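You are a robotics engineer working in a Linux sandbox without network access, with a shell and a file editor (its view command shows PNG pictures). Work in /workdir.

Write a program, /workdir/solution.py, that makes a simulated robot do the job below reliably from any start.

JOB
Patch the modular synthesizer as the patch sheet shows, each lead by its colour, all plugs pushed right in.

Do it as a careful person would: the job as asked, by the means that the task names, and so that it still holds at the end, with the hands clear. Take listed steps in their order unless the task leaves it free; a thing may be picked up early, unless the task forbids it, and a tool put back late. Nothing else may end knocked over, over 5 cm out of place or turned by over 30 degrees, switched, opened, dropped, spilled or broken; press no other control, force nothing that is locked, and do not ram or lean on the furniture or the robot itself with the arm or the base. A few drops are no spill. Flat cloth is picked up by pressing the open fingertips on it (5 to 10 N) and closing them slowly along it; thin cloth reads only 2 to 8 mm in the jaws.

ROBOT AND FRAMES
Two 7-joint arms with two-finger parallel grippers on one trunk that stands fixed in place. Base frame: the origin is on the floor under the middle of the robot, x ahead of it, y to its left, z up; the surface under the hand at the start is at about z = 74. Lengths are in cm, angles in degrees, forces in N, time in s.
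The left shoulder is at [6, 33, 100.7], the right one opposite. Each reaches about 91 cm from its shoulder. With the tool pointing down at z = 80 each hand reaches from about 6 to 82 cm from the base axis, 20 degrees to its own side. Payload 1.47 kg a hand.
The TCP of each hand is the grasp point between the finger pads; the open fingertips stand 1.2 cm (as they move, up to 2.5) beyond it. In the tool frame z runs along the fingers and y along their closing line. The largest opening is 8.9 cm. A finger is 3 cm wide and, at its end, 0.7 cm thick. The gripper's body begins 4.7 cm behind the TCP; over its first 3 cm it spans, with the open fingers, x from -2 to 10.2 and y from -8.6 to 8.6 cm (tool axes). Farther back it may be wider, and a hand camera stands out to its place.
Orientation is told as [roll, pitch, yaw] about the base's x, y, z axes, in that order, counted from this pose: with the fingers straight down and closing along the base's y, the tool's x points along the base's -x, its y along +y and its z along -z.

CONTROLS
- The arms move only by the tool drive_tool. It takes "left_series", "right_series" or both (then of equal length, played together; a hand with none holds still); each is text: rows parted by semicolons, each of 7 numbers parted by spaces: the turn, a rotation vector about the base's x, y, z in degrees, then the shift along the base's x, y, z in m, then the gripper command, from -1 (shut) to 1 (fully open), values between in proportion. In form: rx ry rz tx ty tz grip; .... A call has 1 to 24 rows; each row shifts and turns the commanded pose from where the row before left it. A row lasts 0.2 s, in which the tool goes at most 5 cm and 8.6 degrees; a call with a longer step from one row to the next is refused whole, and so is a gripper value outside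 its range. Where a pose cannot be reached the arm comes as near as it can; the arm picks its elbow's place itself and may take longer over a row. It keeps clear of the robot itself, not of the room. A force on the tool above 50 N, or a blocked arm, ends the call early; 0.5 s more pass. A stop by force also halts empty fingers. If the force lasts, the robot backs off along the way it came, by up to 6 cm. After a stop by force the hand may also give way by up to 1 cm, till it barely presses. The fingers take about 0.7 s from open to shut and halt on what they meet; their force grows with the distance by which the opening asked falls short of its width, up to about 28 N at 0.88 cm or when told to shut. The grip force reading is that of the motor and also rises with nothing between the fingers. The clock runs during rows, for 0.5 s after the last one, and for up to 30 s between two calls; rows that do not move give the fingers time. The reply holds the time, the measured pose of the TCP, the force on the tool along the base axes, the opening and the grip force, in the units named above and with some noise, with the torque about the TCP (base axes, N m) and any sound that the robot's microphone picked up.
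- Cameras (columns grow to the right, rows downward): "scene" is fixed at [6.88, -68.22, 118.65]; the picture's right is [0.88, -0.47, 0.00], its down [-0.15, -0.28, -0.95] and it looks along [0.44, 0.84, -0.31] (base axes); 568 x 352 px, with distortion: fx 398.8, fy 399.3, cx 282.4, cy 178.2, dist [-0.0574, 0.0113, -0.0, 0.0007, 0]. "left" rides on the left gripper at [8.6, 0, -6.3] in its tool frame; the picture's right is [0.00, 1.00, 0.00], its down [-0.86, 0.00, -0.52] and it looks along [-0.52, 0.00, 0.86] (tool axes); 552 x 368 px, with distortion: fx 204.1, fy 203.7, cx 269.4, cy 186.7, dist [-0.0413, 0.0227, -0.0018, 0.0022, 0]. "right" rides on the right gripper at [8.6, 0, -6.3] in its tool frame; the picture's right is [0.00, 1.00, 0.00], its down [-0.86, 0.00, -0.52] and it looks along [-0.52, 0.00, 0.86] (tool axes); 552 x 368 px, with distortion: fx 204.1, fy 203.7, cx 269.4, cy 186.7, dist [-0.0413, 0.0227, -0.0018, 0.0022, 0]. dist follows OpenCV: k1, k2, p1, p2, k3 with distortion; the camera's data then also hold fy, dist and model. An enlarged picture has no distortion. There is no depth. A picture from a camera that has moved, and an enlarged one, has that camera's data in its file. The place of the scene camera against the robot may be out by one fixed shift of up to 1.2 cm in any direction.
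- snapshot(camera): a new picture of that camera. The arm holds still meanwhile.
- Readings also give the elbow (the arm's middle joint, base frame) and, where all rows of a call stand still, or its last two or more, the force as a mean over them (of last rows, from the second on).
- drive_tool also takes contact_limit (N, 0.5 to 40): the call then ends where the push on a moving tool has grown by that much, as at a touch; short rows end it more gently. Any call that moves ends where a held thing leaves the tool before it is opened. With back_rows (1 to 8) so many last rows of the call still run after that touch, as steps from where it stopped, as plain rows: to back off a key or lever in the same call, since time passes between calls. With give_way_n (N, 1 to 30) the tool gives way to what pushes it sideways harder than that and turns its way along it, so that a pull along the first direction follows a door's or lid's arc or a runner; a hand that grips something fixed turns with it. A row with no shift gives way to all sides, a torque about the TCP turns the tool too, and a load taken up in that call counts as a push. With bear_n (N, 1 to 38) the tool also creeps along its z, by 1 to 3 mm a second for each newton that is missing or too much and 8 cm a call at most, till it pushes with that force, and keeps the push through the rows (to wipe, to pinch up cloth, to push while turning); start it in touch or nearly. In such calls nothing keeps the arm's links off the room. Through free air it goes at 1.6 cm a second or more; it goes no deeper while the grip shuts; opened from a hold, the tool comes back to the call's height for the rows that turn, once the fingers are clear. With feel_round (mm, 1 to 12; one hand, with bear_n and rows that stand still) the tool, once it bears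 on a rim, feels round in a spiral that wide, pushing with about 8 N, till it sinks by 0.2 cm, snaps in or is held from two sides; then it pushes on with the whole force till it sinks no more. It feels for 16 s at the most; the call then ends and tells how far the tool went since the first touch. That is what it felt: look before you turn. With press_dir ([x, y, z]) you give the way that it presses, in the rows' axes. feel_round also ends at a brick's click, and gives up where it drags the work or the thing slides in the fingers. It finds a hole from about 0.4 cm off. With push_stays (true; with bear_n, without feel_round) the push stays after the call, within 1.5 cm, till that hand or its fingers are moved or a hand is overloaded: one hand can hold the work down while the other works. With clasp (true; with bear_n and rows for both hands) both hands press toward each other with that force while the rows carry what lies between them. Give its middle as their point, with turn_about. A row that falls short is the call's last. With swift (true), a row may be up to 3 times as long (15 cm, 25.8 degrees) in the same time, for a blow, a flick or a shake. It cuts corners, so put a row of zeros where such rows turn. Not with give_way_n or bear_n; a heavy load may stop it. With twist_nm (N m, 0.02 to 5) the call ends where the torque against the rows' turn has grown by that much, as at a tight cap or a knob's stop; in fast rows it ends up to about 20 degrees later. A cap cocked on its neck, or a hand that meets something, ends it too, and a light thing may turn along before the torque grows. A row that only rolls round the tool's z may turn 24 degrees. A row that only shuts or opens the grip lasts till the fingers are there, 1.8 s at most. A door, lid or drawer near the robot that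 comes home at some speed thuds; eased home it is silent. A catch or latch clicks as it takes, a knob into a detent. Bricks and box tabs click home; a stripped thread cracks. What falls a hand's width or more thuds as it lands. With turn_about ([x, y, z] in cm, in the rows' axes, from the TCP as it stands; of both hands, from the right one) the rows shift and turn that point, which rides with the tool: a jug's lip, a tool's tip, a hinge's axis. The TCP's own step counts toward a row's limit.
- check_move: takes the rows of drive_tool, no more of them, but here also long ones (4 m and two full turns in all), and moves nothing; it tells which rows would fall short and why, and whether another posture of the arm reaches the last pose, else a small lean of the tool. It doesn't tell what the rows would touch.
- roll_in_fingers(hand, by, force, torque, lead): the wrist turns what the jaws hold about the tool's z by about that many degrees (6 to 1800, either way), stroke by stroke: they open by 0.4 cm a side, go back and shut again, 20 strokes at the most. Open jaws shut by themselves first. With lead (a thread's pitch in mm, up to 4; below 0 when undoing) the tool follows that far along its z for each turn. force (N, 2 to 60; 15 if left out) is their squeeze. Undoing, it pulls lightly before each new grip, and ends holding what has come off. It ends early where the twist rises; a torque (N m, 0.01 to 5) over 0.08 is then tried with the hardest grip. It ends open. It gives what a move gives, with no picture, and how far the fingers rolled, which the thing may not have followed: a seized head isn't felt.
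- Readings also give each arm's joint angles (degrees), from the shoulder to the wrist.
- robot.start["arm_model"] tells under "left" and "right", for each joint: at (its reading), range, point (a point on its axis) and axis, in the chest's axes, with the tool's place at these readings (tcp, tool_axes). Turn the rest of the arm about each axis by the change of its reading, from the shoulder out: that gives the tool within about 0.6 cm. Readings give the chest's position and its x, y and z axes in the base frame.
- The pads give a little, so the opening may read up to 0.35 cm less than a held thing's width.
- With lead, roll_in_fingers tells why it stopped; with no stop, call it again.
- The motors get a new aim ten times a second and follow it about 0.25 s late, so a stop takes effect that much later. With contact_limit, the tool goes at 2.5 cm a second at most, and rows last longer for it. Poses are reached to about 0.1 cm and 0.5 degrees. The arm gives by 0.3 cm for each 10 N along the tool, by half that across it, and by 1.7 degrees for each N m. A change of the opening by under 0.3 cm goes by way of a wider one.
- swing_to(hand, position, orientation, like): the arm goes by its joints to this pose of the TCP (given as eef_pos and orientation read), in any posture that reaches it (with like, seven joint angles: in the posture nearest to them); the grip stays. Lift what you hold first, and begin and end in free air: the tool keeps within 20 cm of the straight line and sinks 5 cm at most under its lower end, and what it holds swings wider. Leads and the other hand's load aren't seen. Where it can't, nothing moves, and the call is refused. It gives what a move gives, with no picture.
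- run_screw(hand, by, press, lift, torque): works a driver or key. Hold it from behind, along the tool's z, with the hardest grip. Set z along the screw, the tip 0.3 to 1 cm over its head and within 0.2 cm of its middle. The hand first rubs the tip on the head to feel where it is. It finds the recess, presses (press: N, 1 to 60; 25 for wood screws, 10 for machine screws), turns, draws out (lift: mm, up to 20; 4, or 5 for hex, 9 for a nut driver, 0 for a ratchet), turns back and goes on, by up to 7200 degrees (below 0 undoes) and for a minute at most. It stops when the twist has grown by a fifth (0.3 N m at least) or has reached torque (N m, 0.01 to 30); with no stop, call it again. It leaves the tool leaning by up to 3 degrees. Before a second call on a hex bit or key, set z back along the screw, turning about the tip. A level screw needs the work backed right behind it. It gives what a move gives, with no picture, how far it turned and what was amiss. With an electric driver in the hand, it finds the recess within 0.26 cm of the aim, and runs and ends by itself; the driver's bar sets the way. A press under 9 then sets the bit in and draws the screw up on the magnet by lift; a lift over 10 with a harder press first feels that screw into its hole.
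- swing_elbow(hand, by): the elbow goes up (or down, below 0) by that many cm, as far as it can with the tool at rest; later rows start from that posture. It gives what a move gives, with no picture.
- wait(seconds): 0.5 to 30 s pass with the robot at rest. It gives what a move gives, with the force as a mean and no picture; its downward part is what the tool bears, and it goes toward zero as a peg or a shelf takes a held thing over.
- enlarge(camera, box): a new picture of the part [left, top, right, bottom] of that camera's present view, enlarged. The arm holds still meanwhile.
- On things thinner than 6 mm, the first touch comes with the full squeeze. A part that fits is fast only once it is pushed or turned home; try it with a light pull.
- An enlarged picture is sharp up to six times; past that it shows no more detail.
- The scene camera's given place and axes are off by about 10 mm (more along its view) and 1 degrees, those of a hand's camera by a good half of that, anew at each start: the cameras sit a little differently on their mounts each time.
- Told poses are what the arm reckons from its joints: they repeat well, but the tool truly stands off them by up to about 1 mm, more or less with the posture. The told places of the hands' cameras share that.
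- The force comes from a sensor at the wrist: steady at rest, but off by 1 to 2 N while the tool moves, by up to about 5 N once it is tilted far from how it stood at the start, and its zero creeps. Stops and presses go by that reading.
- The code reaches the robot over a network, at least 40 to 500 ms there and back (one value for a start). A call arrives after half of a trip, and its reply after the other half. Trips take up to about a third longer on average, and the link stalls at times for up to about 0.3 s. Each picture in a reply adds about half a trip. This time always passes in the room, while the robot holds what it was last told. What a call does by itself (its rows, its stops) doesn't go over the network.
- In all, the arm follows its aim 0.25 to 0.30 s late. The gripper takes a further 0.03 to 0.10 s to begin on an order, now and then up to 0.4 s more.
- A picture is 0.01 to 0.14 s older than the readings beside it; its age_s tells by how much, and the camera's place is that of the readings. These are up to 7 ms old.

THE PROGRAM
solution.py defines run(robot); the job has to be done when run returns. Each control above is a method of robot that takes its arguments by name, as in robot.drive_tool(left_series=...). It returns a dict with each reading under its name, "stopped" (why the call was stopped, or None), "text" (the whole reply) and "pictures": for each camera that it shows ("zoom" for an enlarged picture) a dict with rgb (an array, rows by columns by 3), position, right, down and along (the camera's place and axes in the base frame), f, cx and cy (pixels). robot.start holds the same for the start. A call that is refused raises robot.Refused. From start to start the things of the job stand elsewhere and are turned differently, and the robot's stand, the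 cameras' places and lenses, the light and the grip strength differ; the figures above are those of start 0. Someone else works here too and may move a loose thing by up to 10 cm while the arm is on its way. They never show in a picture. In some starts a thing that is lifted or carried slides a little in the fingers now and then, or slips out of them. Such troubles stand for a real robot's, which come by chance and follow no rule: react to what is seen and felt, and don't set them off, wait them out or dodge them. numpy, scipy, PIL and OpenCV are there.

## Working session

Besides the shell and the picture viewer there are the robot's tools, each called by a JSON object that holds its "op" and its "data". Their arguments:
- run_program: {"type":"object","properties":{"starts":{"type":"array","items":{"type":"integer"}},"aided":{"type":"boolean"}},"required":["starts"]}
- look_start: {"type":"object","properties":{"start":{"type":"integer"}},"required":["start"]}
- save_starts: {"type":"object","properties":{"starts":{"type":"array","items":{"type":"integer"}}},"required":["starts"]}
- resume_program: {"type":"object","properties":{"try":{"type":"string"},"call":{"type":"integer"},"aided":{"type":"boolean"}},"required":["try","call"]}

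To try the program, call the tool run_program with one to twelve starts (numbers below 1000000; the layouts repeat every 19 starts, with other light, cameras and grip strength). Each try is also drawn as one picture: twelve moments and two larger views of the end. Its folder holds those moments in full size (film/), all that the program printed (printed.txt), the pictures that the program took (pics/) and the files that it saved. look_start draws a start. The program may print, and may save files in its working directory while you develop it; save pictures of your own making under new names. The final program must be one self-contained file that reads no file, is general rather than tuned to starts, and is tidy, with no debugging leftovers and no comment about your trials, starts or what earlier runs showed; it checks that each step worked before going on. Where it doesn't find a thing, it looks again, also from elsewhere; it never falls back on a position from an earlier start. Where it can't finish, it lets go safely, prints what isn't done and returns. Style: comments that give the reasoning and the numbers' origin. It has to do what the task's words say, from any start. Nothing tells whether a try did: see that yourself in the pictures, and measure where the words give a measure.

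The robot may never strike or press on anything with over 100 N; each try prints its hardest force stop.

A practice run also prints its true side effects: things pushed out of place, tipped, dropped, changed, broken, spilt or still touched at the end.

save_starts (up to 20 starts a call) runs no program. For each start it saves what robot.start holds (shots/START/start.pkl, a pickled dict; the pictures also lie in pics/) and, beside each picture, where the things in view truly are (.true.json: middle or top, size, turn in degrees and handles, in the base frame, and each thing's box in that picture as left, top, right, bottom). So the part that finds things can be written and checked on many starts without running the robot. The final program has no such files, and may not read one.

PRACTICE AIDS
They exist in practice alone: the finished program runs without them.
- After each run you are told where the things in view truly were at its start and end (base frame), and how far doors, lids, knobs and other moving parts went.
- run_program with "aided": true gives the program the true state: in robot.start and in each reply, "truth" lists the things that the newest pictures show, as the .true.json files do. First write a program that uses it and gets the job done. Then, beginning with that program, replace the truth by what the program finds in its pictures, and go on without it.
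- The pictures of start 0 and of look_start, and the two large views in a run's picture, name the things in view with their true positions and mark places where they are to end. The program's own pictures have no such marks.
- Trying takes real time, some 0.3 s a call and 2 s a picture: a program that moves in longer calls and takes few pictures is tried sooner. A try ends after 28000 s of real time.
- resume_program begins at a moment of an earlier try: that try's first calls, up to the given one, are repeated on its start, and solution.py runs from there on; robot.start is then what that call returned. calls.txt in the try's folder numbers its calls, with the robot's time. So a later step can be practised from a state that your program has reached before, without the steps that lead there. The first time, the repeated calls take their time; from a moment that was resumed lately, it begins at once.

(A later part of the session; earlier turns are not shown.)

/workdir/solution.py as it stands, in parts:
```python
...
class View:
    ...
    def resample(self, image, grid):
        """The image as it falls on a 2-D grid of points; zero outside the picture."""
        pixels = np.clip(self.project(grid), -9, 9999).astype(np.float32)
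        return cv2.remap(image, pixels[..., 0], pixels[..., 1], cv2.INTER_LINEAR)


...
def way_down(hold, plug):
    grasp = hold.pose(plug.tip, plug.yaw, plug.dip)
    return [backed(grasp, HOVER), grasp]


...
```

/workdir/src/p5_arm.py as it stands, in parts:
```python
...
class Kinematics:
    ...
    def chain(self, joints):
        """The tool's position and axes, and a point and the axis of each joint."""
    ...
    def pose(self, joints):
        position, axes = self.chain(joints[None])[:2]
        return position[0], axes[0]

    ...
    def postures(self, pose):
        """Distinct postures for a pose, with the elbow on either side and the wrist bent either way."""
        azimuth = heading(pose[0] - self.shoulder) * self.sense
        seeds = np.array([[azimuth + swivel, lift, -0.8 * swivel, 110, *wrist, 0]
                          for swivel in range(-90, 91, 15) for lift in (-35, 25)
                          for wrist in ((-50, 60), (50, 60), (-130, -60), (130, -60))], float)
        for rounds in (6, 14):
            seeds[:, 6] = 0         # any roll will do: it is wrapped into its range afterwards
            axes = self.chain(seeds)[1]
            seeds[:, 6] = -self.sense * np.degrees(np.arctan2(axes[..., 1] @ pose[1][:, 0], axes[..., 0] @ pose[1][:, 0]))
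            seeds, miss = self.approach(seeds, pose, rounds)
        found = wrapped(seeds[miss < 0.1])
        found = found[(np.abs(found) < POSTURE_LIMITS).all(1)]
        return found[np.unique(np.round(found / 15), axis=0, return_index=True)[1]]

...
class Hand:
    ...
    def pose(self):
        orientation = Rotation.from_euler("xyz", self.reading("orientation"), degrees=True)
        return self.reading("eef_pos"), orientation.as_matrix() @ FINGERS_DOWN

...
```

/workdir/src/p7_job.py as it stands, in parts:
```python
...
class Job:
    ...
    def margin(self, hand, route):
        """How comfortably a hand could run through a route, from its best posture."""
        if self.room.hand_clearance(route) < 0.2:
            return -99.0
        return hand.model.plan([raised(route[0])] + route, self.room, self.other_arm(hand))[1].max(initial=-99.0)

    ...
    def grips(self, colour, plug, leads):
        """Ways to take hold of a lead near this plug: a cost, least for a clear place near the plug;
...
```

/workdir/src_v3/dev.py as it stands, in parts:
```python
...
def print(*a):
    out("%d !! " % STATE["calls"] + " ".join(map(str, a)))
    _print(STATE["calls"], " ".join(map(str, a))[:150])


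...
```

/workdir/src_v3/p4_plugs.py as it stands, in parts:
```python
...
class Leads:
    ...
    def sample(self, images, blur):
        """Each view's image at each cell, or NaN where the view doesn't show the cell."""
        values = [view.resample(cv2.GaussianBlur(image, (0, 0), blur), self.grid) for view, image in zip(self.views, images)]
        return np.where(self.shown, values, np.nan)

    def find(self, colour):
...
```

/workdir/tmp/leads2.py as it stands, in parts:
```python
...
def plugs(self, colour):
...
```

```bash
cd /workdir && sed -n 1200,1660p solution.py
```

```text
        for yaw, lean in ((0, 5), (45, 20), (10, 38), (-30, 20), (25, 0)):
            target = self.panel.at(-3 * hand.outward, 3.0)
            pose = viewpoint(target, 24.0, self.panel.yaw + yaw * hand.outward, lean)
            if len(pictures) < 4 and self.margin(hand, [pose]) > 0.5:
                self.travel(hand, [pose])
                pictures.append(hand.look(target, 1.7).picture)
        fitted = fit_mount(pictures, self.panel)
        if fitted is None:
            self.follow_panel()
            raise Trouble("the panel was not seen well enough")
        hand.mount, self.room.panel = fitted
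        hand.calibrated = True
        if hand is self.hands[0]:
            wall = find_wall(View(self.wall_picture, hand.mount), self.panel)
            self.room.wall = wall or self.room.wall

    def is_in_place(self, board):
        """Whether the panel, as just seen, is where it was. One view places it to about 0.4."""
        return board is not None and np.abs(mark_points(board) - mark_points(self.panel)).max() < 1.0

    def follow_panel(self):
        """Look at the whole synthesizer from high up, in case it has been moved."""
        for lean in (10, 25):
            pose = viewpoint(self.panel.origin, 40.0, self.panel.yaw, lean)
            for hand in sorted(self.hands, key=lambda hand: hand is not self.active):
                if self.margin(hand, [pose]) > 0.5:
                    self.travel(hand, [pose])
                    board = locate_panel(hand.look())
                    if board is not None:
                        if not self.is_in_place(board):
                            self.room.panel = Board(np.r_[board.origin[:2], JACK_Z], board.yaw, TILT)
                        return

    def survey(self, colour, wanted):
        """The loose plugs of a colour and the leads round them."""
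        places = [self.panel.over_table(s, out) for out in (10, 22) for s in (-10, 10, -30, 30)]
        if colour in self.last_seen:
            known = self.last_seen[colour]
            places = [known] + sorted(places, key=lambda place: np.linalg.norm(place - known))
        for place in places:
            for may_move_on in (True, False):
                hand, poses = self.go_over(place, TRIANGLE)
                views = [hand.look()] if hand else []
                plugs = [plug for view in views for plug in glimpse_plugs(view, colour, self.room)]
                if not (may_move_on and plugs and np.linalg.norm(plugs[0].middle - place) > 7):
                    break
                place = plugs[0].middle
            if hand and (plugs or place is places[0]):
                for pose in poses[1:]:
                    hand.move(pose)
                    views.append(hand.look())
                if not any(self.is_in_place(fit_panel(view, self.panel)) for view in views):
                    self.follow_panel()
                leads = Leads(views, place, self.room)
                plugs = leads.loose_plugs(colour)
                plugs = [plug for plug in plugs if plug.score > plugs[0].score - 0.15][:wanted]
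                if plugs:
                    self.last_seen[colour] = np.mean([plug.middle for plug in plugs], 0)
                    return plugs, leads
        raise DeadEnd(f"no loose {colour} plug is in view")

    # ---- taking a plug up and laying it down

    def sighting_jack(self, colour, jack):
        """The nearest jack in front of which a held plug stands out from its ground."""
        return min((j for j in LIGHT_JACKS if self.seated.get(j) != colour), key=lambda j: abs(j - jack))

    def seated_end(self, colour):
        """The jack that holds one plug of this lead, or None."""
        return next((jack for jack, seated in self.seated.items() if seated == colour), None)

    def jack_route(self, hold, colour, plug, jack):
        column, height = self.sighting_jack(colour, jack), LOW if self.seated_end(colour) is None else LOOP_CLEAR
        return (carry_route(self.panel, hold, plug, height, JACKS[column], self.panel.yaw, TILT)
                + [at_jack(self.panel, hold, column, *SIGHTING), at_jack(self.panel, hold, jack, 2.5, 2.5),
                   at_jack(self.panel, hold, jack, 0.0, 0.0)])

    def look_closely(self, hand, hold, colour, plug, jack):
        """Measure a plug from over its grasp, in a posture that lasts all the way to its jack."""
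        for _ in range(2):
            route = pick_route(self.room, hold, plug)
            self.travel(hand, route + self.jack_route(hold, colour, plug, jack))
            views = [hand.look(plug.middle, 3.0)]
            hand.move(route[1])
            views.append(hand.look(plug.middle, 3.5))
            plug = fit_plug(views, colour, plug)
            if plug.score < 0.35:
                raise Trouble(f"the {colour} plug is no longer there")
            if abs(plug.dip) < 4 and plug.middle[2] < TABLE + BODY_R + 0.2:
                plug = Plug(np.r_[plug.middle[:2], TABLE + BODY_R], plug.yaw, 0.0)
            route = pick_route(self.room, hold, plug)[1:] + self.jack_route(hold, colour, plug, jack)
            if self.margin_now(hand, route) > -0.5:
                return plug
        raise Trouble(f"the {colour} plug does not lie as it seemed")

    def close_on(self, hand, grasp, on_table):
        """Come down to a grasp from over it and shut the fingers. Returns whether they felt the table."""
        over = grasp[0] + 0.6 * UP, grasp[1]
        hand.move(backed(over, HOVER - 1), backed(over, 3.0))
        if hand.move(over, step=0.5, contact_limit=4.0):
            raise Trouble("the fingers came down on something")
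        touched = hand.move((grasp[0] - 0.3 * on_table * UP, grasp[1]), step=0.12, contact_limit=2.0)
        hand.open_to(0.0)
        return on_table and touched and hand.pose[0][2] < grasp[0][2] + 0.15      # higher, it is a cable

    def pick(self, hand, colour, plug, jack):
        """Take a plug for its jack and return how it is held."""
        self.calibrate(hand)
        hold = Hold.planned()
        self.tried = np.r_[self.tried, [hold.pose(plug.tip, plug.yaw, plug.dip)[0]]]
        plug = self.look_closely(hand, hold, colour, plug, jack)
        felt_table = self.close_on(hand, hold.pose(plug.tip, plug.yaw, plug.dip), plug.dip == 0)
        if not hand.holds_plug:
            raise Trouble(f"the fingers did not close on the {colour} plug alone")
        # The pads centre the plug; a flat one lies on the table that they have just felt.
        held = Hold.measured(plug, hand.pose)
        position = hold.position + (held.position - hold.position) * [1, 0, not felt_table]
        return Hold(position, turn([0, turn_between(hold.axes, held.axes)[1], 0]) @ hold.axes)

    def carry(self, hand, *poses, retrace=False):
        """Take a held lead through the poses; with `retrace`, a setback will come back this way."""
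        for pose in poses:
            if retrace:
                self.way_back.insert(0, (hand.pose[0] + 0.6 * UP, hand.pose[1]))
            if hand.move(pose, step=2.0, contact_limit=SNAG):
                raise Trouble("the lead is caught on something")

    def lay_down(self, hand, route):
        if not hand.move(*route, step=2.0, contact_limit=SNAG):
            hand.shift(-0.9 * UP, step=0.15, contact_limit=2.0)
        hand.open_to(LOOSE_OPENING)
        hand.shift(1.2 * UP, contact_limit=SNAG)
        self.let_go(hand, WIDE_OPENING)

    def let_go(self, hand, opening=LOOSE_OPENING):
        self.way_back = []
        hand.open_to(opening)
        self.withdraw(hand)

    def withdraw(self, hand):
        """Draw the open fingers up from among the leads. A cable can hook over the top of a
        pad: it then gets slack, and the finger goes from under it the way that it pulls."""
        for _ in range(5):
            before, clear = hand.reading("wrist_force"), backed(hand.pose, 4.0)
            if not hand.move(clear, self.way_up(hand, clear), step=2.0, contact_limit=SNAG):
                hand.grip = 2 * READY_OPENING / FULL_OPENING - 1
                return
            pull, aside = hand.reading("wrist_force") - before, hand.pose[1][:, 1]
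            hand.shift(-3 * UP, contact_limit=SNAG)
            hand.open_to(WIDE_OPENING)
            hand.shift(2 * np.sign(pull @ aside) * aside, contact_limit=SNAG)
        raise Trouble("a cable is caught on the fingers")

    def hand_for(self, colour, plug, jack, least):
        """The hand that can best take this plug to this jack, or None."""
        hold = Hold.planned()
        route = pick_route(self.room, hold, plug) + self.jack_route(hold, colour, plug, jack)
        merits = {hand: min(margin, 2.5) + 0.5 * (hand is self.active) - self.setbacks[hand]
                  for hand in self.hands if (margin := self.margin(hand, route)) > least}
        return max(merits, key=merits.get, default=None)

    def times_tried(self, grasp):
        return np.count_nonzero(np.linalg.norm(self.tried - grasp[0], axis=1) < 1.0)

    def free_spots(self, colour, plug, jack, others, whole):
        """Roomy places near by to lay a plug, from which a hand can take it to its jack."""
        end = self.seated_end(colour)
        places = [self.panel.over_table(s, out, BODY_R) for s in range(-33, 34, 3) for out in (9, 12, 15)]
        if whole or end is None:
            spots = [Plug(place, self.panel.yaw + yaw, 0.0) for place in places for yaw in (-30, -10, 10, 30)]
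        else:       # let go, the plug turns its tail to the bow that the seated end's cable makes
            bow = self.panel.over_table(JACKS[end], 15, BODY_R)
            spots = [Plug(place, heading(place - bow), 0.0) for place in places if 8 < np.linalg.norm(place - bow) < 16]
        others = others[::3] * [1, 1, 0]

        def merit(spot):
            ahead, left, _ = ((others - spot.middle) @ plug_frame(spot.yaw, 0.0)).T
            gaps = np.hypot(ahead - np.clip(ahead, -4, 2), left - np.clip(left, 0, 8 * whole))
            moved = np.linalg.norm(spot.middle - plug.middle)
            return 10 * gaps.min(initial=4.0) - 0.5 * moved - 40 * (moved < 4) - 0.1 * abs(wrapped(spot.yaw - plug.yaw))

        def usable(spot):       # the cable may turn the plug back a little
            sprung = Plug(spot.middle, spot.yaw + np.clip(wrapped(plug.yaw - spot.yaw), -10, 10), 0.0)
            return self.hand_for(colour, sprung, jack, 1.0)

        return list(islice(filter(usable, sorted(spots, key=merit, reverse=True)[:120]), 8))

    def grips(self, colour, plug, leads):
        """Ways to take hold of a lead near this plug: a cost, least for a clear place near the plug;
        the hold; and the straight, level plug that stands in for that piece of the lead."""
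        line = leads.trace(colour, plug)
        others = leads.others(colour, line)
        for behind in range(2, len(line) - 1):
            tangent = unit(line[behind - 1] - line[behind + 1])
            # The fingertips go 1.2 below the cable, or down to the table.
            gripped = np.r_[line[behind, :2], max(line[behind, 2] - 1.2, TABLE) + BODY_R]
            yaw = heading(tangent)
            piece = Plug(gripped + (behind - MIDDLE) * direction(yaw), yaw, 0.0)
            for lean, turned_round in ((0.0, True), (0.0, False), (TILT, True), (TILT, False)):
                hold = Hold.planned(lean, turned_round, behind + (0.7 if lean else 1.5))
                grasp = hold.pose(piece.tip, yaw)
                yield (abs(behind - 3) + 8 * abs(tangent[2]) + 0.1 * lean + 12 * self.times_tried(grasp)
                       + 5 * np.sqrt(crowding(others, grasp))), hold, piece

    def re_lay(self, colour, plugs, jack, leads, whole):
        """Lay one of the plugs that are covered, hang or are out of reach where a hand can take it to its jack."""
        options = [(*grip, plug) for plug in plugs for grip in self.grips(colour, plug, leads)]
        within_reach = ((hand, hold, piece, plug) for _, hold, piece, plug in sorted(options, key=lambda option: option[0])
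                        for hand in self.hands if self.margin(hand, way_down(hold, piece)) > 0.5)
        spots = {}
        for hand, hold, piece, plug in islice(within_reach, 16):
            others = leads.others(colour, leads.trace(colour, plug))
            if plug not in spots:
                spots[plug] = self.free_spots(colour, plug, jack, leads.besides(colour) if whole else others, whole)
            # It is first drawn back low, from under whatever lies over it.
            ahead, left, up = ((others - plug.tip) @ plug_frame(plug.yaw, 0.0)).T
            slide = -ahead[(np.abs(left) < 0.8) & (up > 0) & (ahead > -TAIL - 1)].min(initial=0.0)
            drawn = Plug(piece.middle - slide * piece.axis + 0.6 * UP, piece.yaw, 0.0)
            down = way_down(hold, piece)
            for spot in spots[plug]:
                route = [hold.pose(drawn.tip, drawn.yaw)] + lay_route(self.panel, hold, drawn, spot, whole)
                if self.margin(hand, down + route) > 0.5:
                    self.tried = np.r_[self.tried, [down[1][0]]]
                    self.calibrate(hand)
                    self.travel(hand, down + route)
                    self.close_on(hand, down[1], piece.middle[2] < TABLE + BODY_R + 0.3)
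                    if not hand.holds_something:
                        raise Trouble(f"the fingers missed the {colour} lead")
                    self.last_seen[colour] = spot.middle
                    self.carry(hand, *route[:-2], retrace=True)
                    self.lay_down(hand, route[-2:])
                    return True
        return False

    def reach_seated(self, jack, sticks_out, onward):
        """Bring open fingers round a plug in its jack. Returns the hand, or None if neither
        could go on through the poses."""
        grasp = at_jack(self.panel, Hold.planned(), jack, -0.3, sticks_out + 0.6 - PIN)
        route = [backed(grasp, 7.0), grasp] + onward
        for hand in sorted(self.hands, key=lambda hand: hand is not self.active):
            if self.margin(hand, route) > 0.3:
                self.calibrate(hand)
                self.travel(hand, route)
                hand.open_to(LOOSE_OPENING)
                if hand.move(grasp, step=1.0, contact_limit=4.0):
                    raise Trouble("the fingers came down on something")
                return hand
        return None

    def start_over(self, colour, plug, leads):
        """Unplug a lead whose free end cannot be got at, lift it right out and lay it afresh."""
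        jack, hold = self.seated_end(colour), Hold.planned()
        pulled = at_jack(self.panel, hold, jack, -0.3, 2.0)
        for spot in self.free_spots(colour, plug, jack, leads.besides(colour), True):
            route = lay_route(self.panel, hold, hold.plug(pulled), spot, True)[1:]
            hand = self.reach_seated(jack, 0.0, [pulled] + route)
            if hand:
                hand.open_to(0.0)
                if not hand.holds_plug or hand.move(pulled, step=0.4, contact_limit=HOME_PUSH):
                    raise Trouble(f"the {colour} plug does not come out")
                del self.seated[jack]
                self.last_seen[colour] = spot.middle
                self.carry(hand, *route[:-2], retrace=True)
                self.lay_down(hand, route[-2:])
                return True
        return False

    # ---- plugging in

    def sight(self, hand, hold, colour, jack):
        """Measure the plug in the fingers and its jack with the same camera: (hold, panel)."""
        self.carry(hand, at_jack(self.panel, hold, self.sighting_jack(colour, jack), *SIGHTING))
        if not hand.holds_plug:
            raise Trouble(f"the {colour} plug has slid out of the pads")
        expected = hold.plug(hand.pose)
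        view = hand.look(expected.middle, 5.0)
        plug = fit_held(view, colour, expected)
        if plug.score > 0.15:
            hold = Hold.measured(plug, hand.pose)
        self.carry(hand, at_jack(self.panel, hold, jack, 2.5, 2.5), at_jack(self.panel, hold, jack, 0.0, 1.5))
        view = hand.look(self.panel.at(JACKS[jack]), 1.5)
        seen = fit_panel(view, self.panel, (0.7, 0.35, 0.2))
        if seen is None:
            raise Trouble("the panel is not where it was")
        return hold, Board(self.panel.origin + seen.at(JACKS[jack]) - self.panel.at(JACKS[jack]), self.panel.yaw, TILT)

    def press(self, hand, hold, panel):
        """Push along the jack's axis in short steps and yield sideways, or the pin would jam.
        Returns how deep it got."""
        zero = hand.reading("wrist_force")
        for _ in range(16):
            force = panel.axes @ (hand.reading("wrist_force") - zero)
            depth = -panel.local(hold.plug(hand.pose).tip)[2]
            if force[2] > (HOME_PUSH if depth > 0.4 else RIM_PUSH):
                break
            hand.drive([(np.zeros(3), np.r_[0.015 * force[:2], -0.25] @ panel.axes)])
        # The arm springs by 1 cm for 30 N: take the load off, without pulling.
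        hand.drive([(np.zeros(3), force[2] / 30 * panel.normal)])
        return depth

    def push_home(self, hand, hold, panel, jack, sticks_out):
        """Grip a plug that its jack already bears, fully and well back, and push it right home."""
        hand.move(at_jack(panel, hold, jack, -0.3, sticks_out + 0.6 - PIN), step=1.0)
        hand.open_to(0.0)
        if hand.holds_plug:
            self.press(hand, hold, panel)
        self.let_go(hand)

    def insert(self, hand, hold, colour, jack):
        """Carry the held plug to its jack and push it home."""
        route = self.jack_route(hold, colour, hold.plug(hand.pose), jack)
        self.last_seen[colour] = (self.last_seen[colour] + self.panel.over_table(JACKS[jack], 8)) / 2
        self.carry(hand, *route[:3], retrace=True)
        self.way_back.insert(0, route[2])
        for attempt, (aside, u) in enumerate(AIMS):
            if attempt < 2:         # a miss may have shifted the plug in the fingers
                hold, panel = self.sight(hand, hold, colour, jack)
            hand.move(at_jack(panel, hold, jack, u, 0.5, aside), step=0.6)
            hand.snapped = False
            depth = self.press(hand, hold, panel)
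            if hand.snapped or depth > 0.9:
                self.seated[jack], self.way_back, self.tried, self.re_lays = colour, [], np.zeros((0, 3)), 0
                self.setbacks.clear()
                hand.open_to(LOOSE_OPENING)
                return self.push_home(hand, hold, panel, jack, PIN - depth)
            hand.move(at_jack(panel, hold, jack, u, 1.0, aside), at_jack(panel, hold, jack, 2.5, 2.5), step=0.7)
        raise Trouble(f"the {colour} plug does not find its jack")

    def plug_one(self, colour, free):
        """Put one more plug of this lead in, or lay it so that it can be."""
        plugs, leads = self.survey(colour, len(free))

        def merit(choice):
            # The other plug stays lying flat and in the open if this one moves away from it.
            plug, jack = choice
            s, others = self.panel.local(plug.tip)[0], [self.panel.local(p.tip)[0] for p in plugs if p is not plug]
            away = np.sign(s - others[0]) * (JACKS[jack] - others[0]) if others else 0
            return min(away, 10) - 0.1 * abs(JACKS[jack] - s)

        choices = sorted(((plug, jack) for plug in plugs for jack in free), key=merit,
                         reverse=sum(self.setbacks.values()) % 4 < 2)      # two failures: try the other
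        crowds = []
        for plug, jack in choices:
            grasp = Hold.planned().pose(plug.tip, plug.yaw, plug.dip)
            # The lead's own cable mostly just gives way; another one would be lifted along.
            crowds.append(0.8 * crowding(leads.besides(colour), grasp)
                          + 0.2 * crowding(leads.others(colour, leads.trace(colour, plug)), grasp))
            hand = crowds[-1] < CROWDED and self.times_tried(grasp) < 2 and self.hand_for(colour, plug, jack, 0.3)
            if hand:
                return self.insert(hand, self.pick(hand, colour, plug, jack), colour, jack)
        # Moving just the plug is gentlest. Where that hasn't helped, the whole lead is moved.
        self.re_lays += 1
        re_lay = partial(self.re_lay, colour, plugs, choices[0][1], leads)
        ways = [partial(re_lay, False), partial(re_lay, True) if len(free) == 2 else partial(self.start_over, colour, plugs[0], leads)]
        whole_first = (self.re_lays > 1 or min(crowds) >= CROWDED) if len(free) == 2 else self.re_lays % 3 == 0
        if not any(way() for way in ways[::-1 if whole_first else 1]):
            raise DeadEnd(f"the {colour} plug lies where no hand can take it")

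    def push_again(self, jack, sticks_out):
        """Push home a plug that is in its jack but not right in."""
        hand = self.reach_seated(jack, sticks_out, [])
        if hand:
            self.push_home(hand, Hold.planned(), self.panel, jack, sticks_out)

    # ---- checking, and getting over setbacks

    def inspect(self):
        """See which of the sheet's jacks hold their plugs. Returns how far each of those sticks out."""
        wanted = {jack: colour for colour, jacks in self.patch.items() for jack in jacks}
        found = {}
        for stop in ((0, 0), (-10, 6), (-10, -6)):     # a cable may hide a plug from one side
            for half in (range(0, 6), range(6, 12)):
                doubtful = [jack for jack in half if jack in wanted and found.get(jack, PIN) > HOME]
                point = self.panel.at(JACKS[half].mean(), 0, 2)
                hand = doubtful and self.go_over(point, [stop])[0]
                view = hand and hand.look(point, 2.3)
                seen = view and fit_panel(view, self.panel, (0.7, 0.35, 0.2))
                if view and not seen:
                    self.follow_panel()
                for jack in doubtful if seen else ():
                    gap = stick_out(view, wanted[jack], seen, jack)
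                    if gap is not None:
                        found[jack] = min(gap, found.get(jack, PIN))
        self.room.seated = {jack: wanted[jack] for jack in found}
        return found

    def recover(self):
        """After a setback: put a held lead back, open the fingers and get clear."""
        hand = self.active
        self.setbacks[hand] += 1
        if hand is None:
            return
        if self.way_back and hand.holds_something:
            self.lay_down(hand, self.way_back)
        elif hand.grip < -0.9:
            self.let_go(hand)
        elif hand.pose[0][2] < SAFE_Z - 5:
            self.withdraw(hand)

    def attempt(self, step, *arguments):
        """Take a step. After a setback, leave the hand empty and clear, and return what it was."""
        try:
            return step(*arguments)
        except (Trouble, ValueError) as trouble:        # a fit may also fail on a useless picture
            print(f"Setback: {trouble}.")
            setback = trouble
        for _ in range(2):
            try:
                self.recover()
                break
            except Trouble as trouble:
                print(f"Setback in getting clear: {trouble}.")
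                self.way_back = []
        return setback

    def plug_lead(self, colour):
        for _ in range(2 + SETBACKS):
            free = [jack for jack in self.patch[colour] if jack not in self.seated]
            if not free or isinstance(self.attempt(self.plug_one, colour, free), DeadEnd):
                return

    def check(self):
        self.gaps = {}
        self.gaps = self.inspect()

    def undone(self):
        return [f"{colour} plug in jack {jack + 1}" for colour, jacks in self.patch.items()
                for jack in jacks if self.gaps.get(jack, PIN) > HOME]

    def prepare(self):
        self.look_round()
        for hand in self.hands:
            hand.open_to(READY_OPENING)
            self.attempt(self.park, hand)
        self.patch = self.read_patch()

    def patch_all(self):
        for _ in range(ROUNDS):
            for colour in self.patch:       # in the sheet's order
                self.plug_lead(colour)
            self.attempt(self.check)
            loose = {jack: gap for jack, gap in self.gaps.items() if gap > HOME}
            for jack, gap in loose.items():
                self.attempt(self.push_again, jack, gap)
            if loose:
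                self.attempt(self.check)
            if not self.undone():
                break
        if self.active:
            self.attempt(self.park, self.active)
        print(f"Not done: {', '.join(self.undone())}." if self.undone() else "All plugs are right in.")


def run(robot):
    job = Job(robot)
    try:
        job.prepare()
    except Trouble as trouble:
        print(f"Nothing is patched: {trouble}.")
    else:
        job.patch_all()
```

```bash
cd /workdir && cp -r src src_v4 && python3 - <<'E'
import re
def sub(f,a,b):
    s=open(f).read(); assert s.count(a)==1,(f,a,s.count(a)); open(f,'w').write(s.replace(a,b))
sub('src/p4_plugs.py','''        values = [view.resample(cv2.GaussianBlur(image, (0, 0), blur), self.grid) for view, image in zip(self.views, images)]
''','''        values = [view.resample(cv2.GaussianBlur(image, (0, 0), blur), self.grid)
                  for view, image in zip(self.views, images)]
''')
sub('src/p5_arm.py','''            axes = self.chain(seeds)[1]
            seeds[:, 6] = -self.sense * np.degrees(np.arctan2(axes[..., 1] @ pose[1][:, 0], axes[..., 0] @ pose[1][:, 0]))
''','''            x, y, _ = (pose[1][:, 0] @ self.chain(seeds)[1]).T
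            seeds[:, 6] = -self.sense * np.degrees(np.arctan2(y, x))
''')
sub('src/p7_job.py','''        options = [(*grip, plug) for plug in plugs for grip in self.grips(colour, plug, leads)]
        within_reach = ((hand, hold, piece, plug) for _, hold, piece, plug in sorted(options, key=lambda option: option[0])
                        for hand in self.hands if self.margin(hand, way_down(hold, piece)) > 0.5)
''','''        options = [(*grip, plug) for plug in plugs for grip in self.grips(colour, plug, leads)]
        options.sort(key=lambda option: option[0])
        within_reach = ((hand, hold, piece, plug) for _, hold, piece, plug in options
                        for hand in self.hands if self.margin(hand, way_down(hold, piece)) > 0.5)
''')
sub('src/p7_job.py','''        ways = [partial(re_lay, False), partial(re_lay, True) if len(free) == 2 else partial(self.start_over, colour, plugs[0], leads)]
''','''        ways = [partial(re_lay, False),
                partial(re_lay, True) if len(free) == 2 else partial(self.start_over, colour, plugs[0], leads)]
''')
E
python3 build.py final; awk 'length>120 {print FILENAME": "FNR": "length}' solution.py
python3 - <<'E'
import ast,re,collections
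s=open('/workdir/solution.py').read()
t=ast.parse(s)
names=collections.Counter(re.findall(r'[A-Za-z_][A-Za-z_0-9]*',s))
defs=set()
for n in ast.walk(t):
    if isinstance(n,(ast.FunctionDef,ast.ClassDef)): defs.add(n.name)
    if isinstance(n,ast.Name) and isinstance(n.ctx,ast.Store): defs.add(n.id)
    if isinstance(n,ast.Attribute) and isinstance(n.ctx,ast.Store): defs.add(n.attr)
    if isinstance(n,ast.alias): defs.add(n.asname or n.name)
    if isinstance(n,ast.arg): defs.add(n.arg)
print([d for d in defs if names[d]==1])
# unused locals/args per function
for f in ast.walk(t):
    if isinstance(f,ast.FunctionDef):
        st={n.id for n in ast.walk(f) if isinstance(n,ast.Name) and isinstance(n.ctx,ast.Store)}|{a.arg for a in f.args.args}
        ld={n.id for n in ast.walk(f) if isinstance(n,ast.Name) and isinstance(n.ctx,ast.Load)}
        u=st-ld-{'_','self'}
        if u: print(f.name,u)
import numpy as np
A=np.random.randn(5,3,3); p=np.random.randn(3,3)
x,y,_=(p[:,0]@A).T
print(np.allclose(x,A[...,0]@p[:,0]),np.allclose(y,A[...,1]@p[:,0]))
E
```

```text
[]
True True
```

```bash
cd /workdir && cat src/dev.py && cat build.py && ls runs | tail -5 && df -h /workdir | tail -1
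```

```text
# ---- development only
import pickle, traceback
LOG, STATE = [], {"calls": 0, "truth": None, "clock": 0}
np.set_printoptions(precision=2, suppress=True, linewidth=200)


class Spy:
    def __init__(self, robot):
        self.robot, self.start, self.Refused = robot, robot.start, robot.Refused

    def __getattr__(self, name):
        def call(**kw):
            STATE["calls"] += 1
            reply = getattr(self.robot, name)(**kw)
            STATE["clock"] = reply.get("clock", STATE["clock"])
            CALLS.append((STATE["calls"], name, kw, {k: v for k, v in reply.items() if k not in ("pictures", "truth")}))
            for k, p in (reply.get("pictures") or {}).items():
                p["file"] = "%03d_%s" % (STATE["calls"], k)
                p["truth"] = [t for t in reply.get("truth") or [] if "plug" in t["name"] or "knob" in t["name"]]
            heard = [l for l in reply.get("text", "").split("\n") if l.startswith("heard")]
            if heard:
                out("      %d %s" % (STATE["calls"], heard))
            return reply
        return call


TXT, CALLS = [], []


def out(line):
    TXT.append(line)


def plain(v):
    if isinstance(v, View):
        return {"view": {k: x for k, x in v.picture.items() if k != "rgb"}, "eye": v.eye, "axes": v.axes}
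    if isinstance(v, Plug):
        return {"plug": (v.middle, v.yaw, v.dip, v.score)}
    if isinstance(v, Board):
        return {"board": dict(v.__dict__)}
    if isinstance(v, list):
        return [plain(x) for x in v]
    return v


def brief(v):
    if isinstance(v, View):
        return v.picture.get("file", "?")
    if isinstance(v, Plug):
        return "(%.2f %.2f %.2f y%.1f d%.1f s%.2f)" % (*v.middle, v.yaw, v.dip, v.score)
    if isinstance(v, Board):
        return "B"
    if isinstance(v, list):
        return "[" + " ".join(brief(x) for x in v) + "]"
    if isinstance(v, float):
        return "%.2f" % v
    return str(v).replace("\n", "")


def note(tag, **kw):
    LOG.append((tag, STATE["calls"], {k: plain(v) for k, v in kw.items()}))
    line = "%d t%.0f %s " % (STATE["calls"], STATE["clock"], tag) + " ".join("%s=%s" % (k, brief(v)) for k, v in kw.items() if k not in ("pose", "panel", "poses", "leads", "line", "others"))
    view = kw.get("view") or (kw.get("views") or [None])[-1]
    if view is not None and "colour" in kw and view.picture.get("truth"):
        line += " TRUE " + " ".join("%s y%.0f d%.0f" % (np.array(t["centre"]) - 0.2 * direction(t.get("yaw", 0) + 90), wrapped(t.get("yaw", 0) + 90), 90 - t.get("tilt", 90)) for t in view.picture["truth"] if t["name"].startswith(kw["colour"]))
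    out(line)


_print, _run = print, run


def print(*a):
    out("%d !! " % STATE["calls"] + " ".join(map(str, a)))
    _print(STATE["calls"], " ".join(map(str, a))[:150])


def run(robot):
    try:
        pickle.dump(dict(robot.start), open("start.pkl", "wb"))
        _run(Spy(robot))
    except Exception:
        out(traceback.format_exc())
        _print(traceback.format_exc()[-700:])
    finally:
        out("total calls %d" % STATE["calls"])
        pickle.dump(LOG, open("log.pkl", "wb"))
        pickle.dump(CALLS, open("calls.pkl", "wb"))
        open("log.txt", "w").write("\n".join(TXT) + "\n")
import sys,glob,re
mode=sys.argv[1]
txt=''.join(open(f).read() for f in sorted(glob.glob('src/p[0-9]*.py')))
if mode=='final':
    txt=''.join(l for l in txt.splitlines(True) if '#DBG' not in l)
    open('solution.py','w').write(txt)
else:
    open('tmp/sol.py','w').write(txt)
    if mode=='dev': open('solution.py','w').write(txt+open('src/dev.py').read()+(open(sys.argv[2]).read() if len(sys.argv)>2 else ''))
027_start9
028_start15
029_start20
029_start37
030_start37
/dev/vda        252G  2.4G   79G   3% /
```

```bash
cd /workdir && python3 build.py dev && python3 -c "import ast;ast.parse(open('solution.py').read())"
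```

```text
(no output)
```

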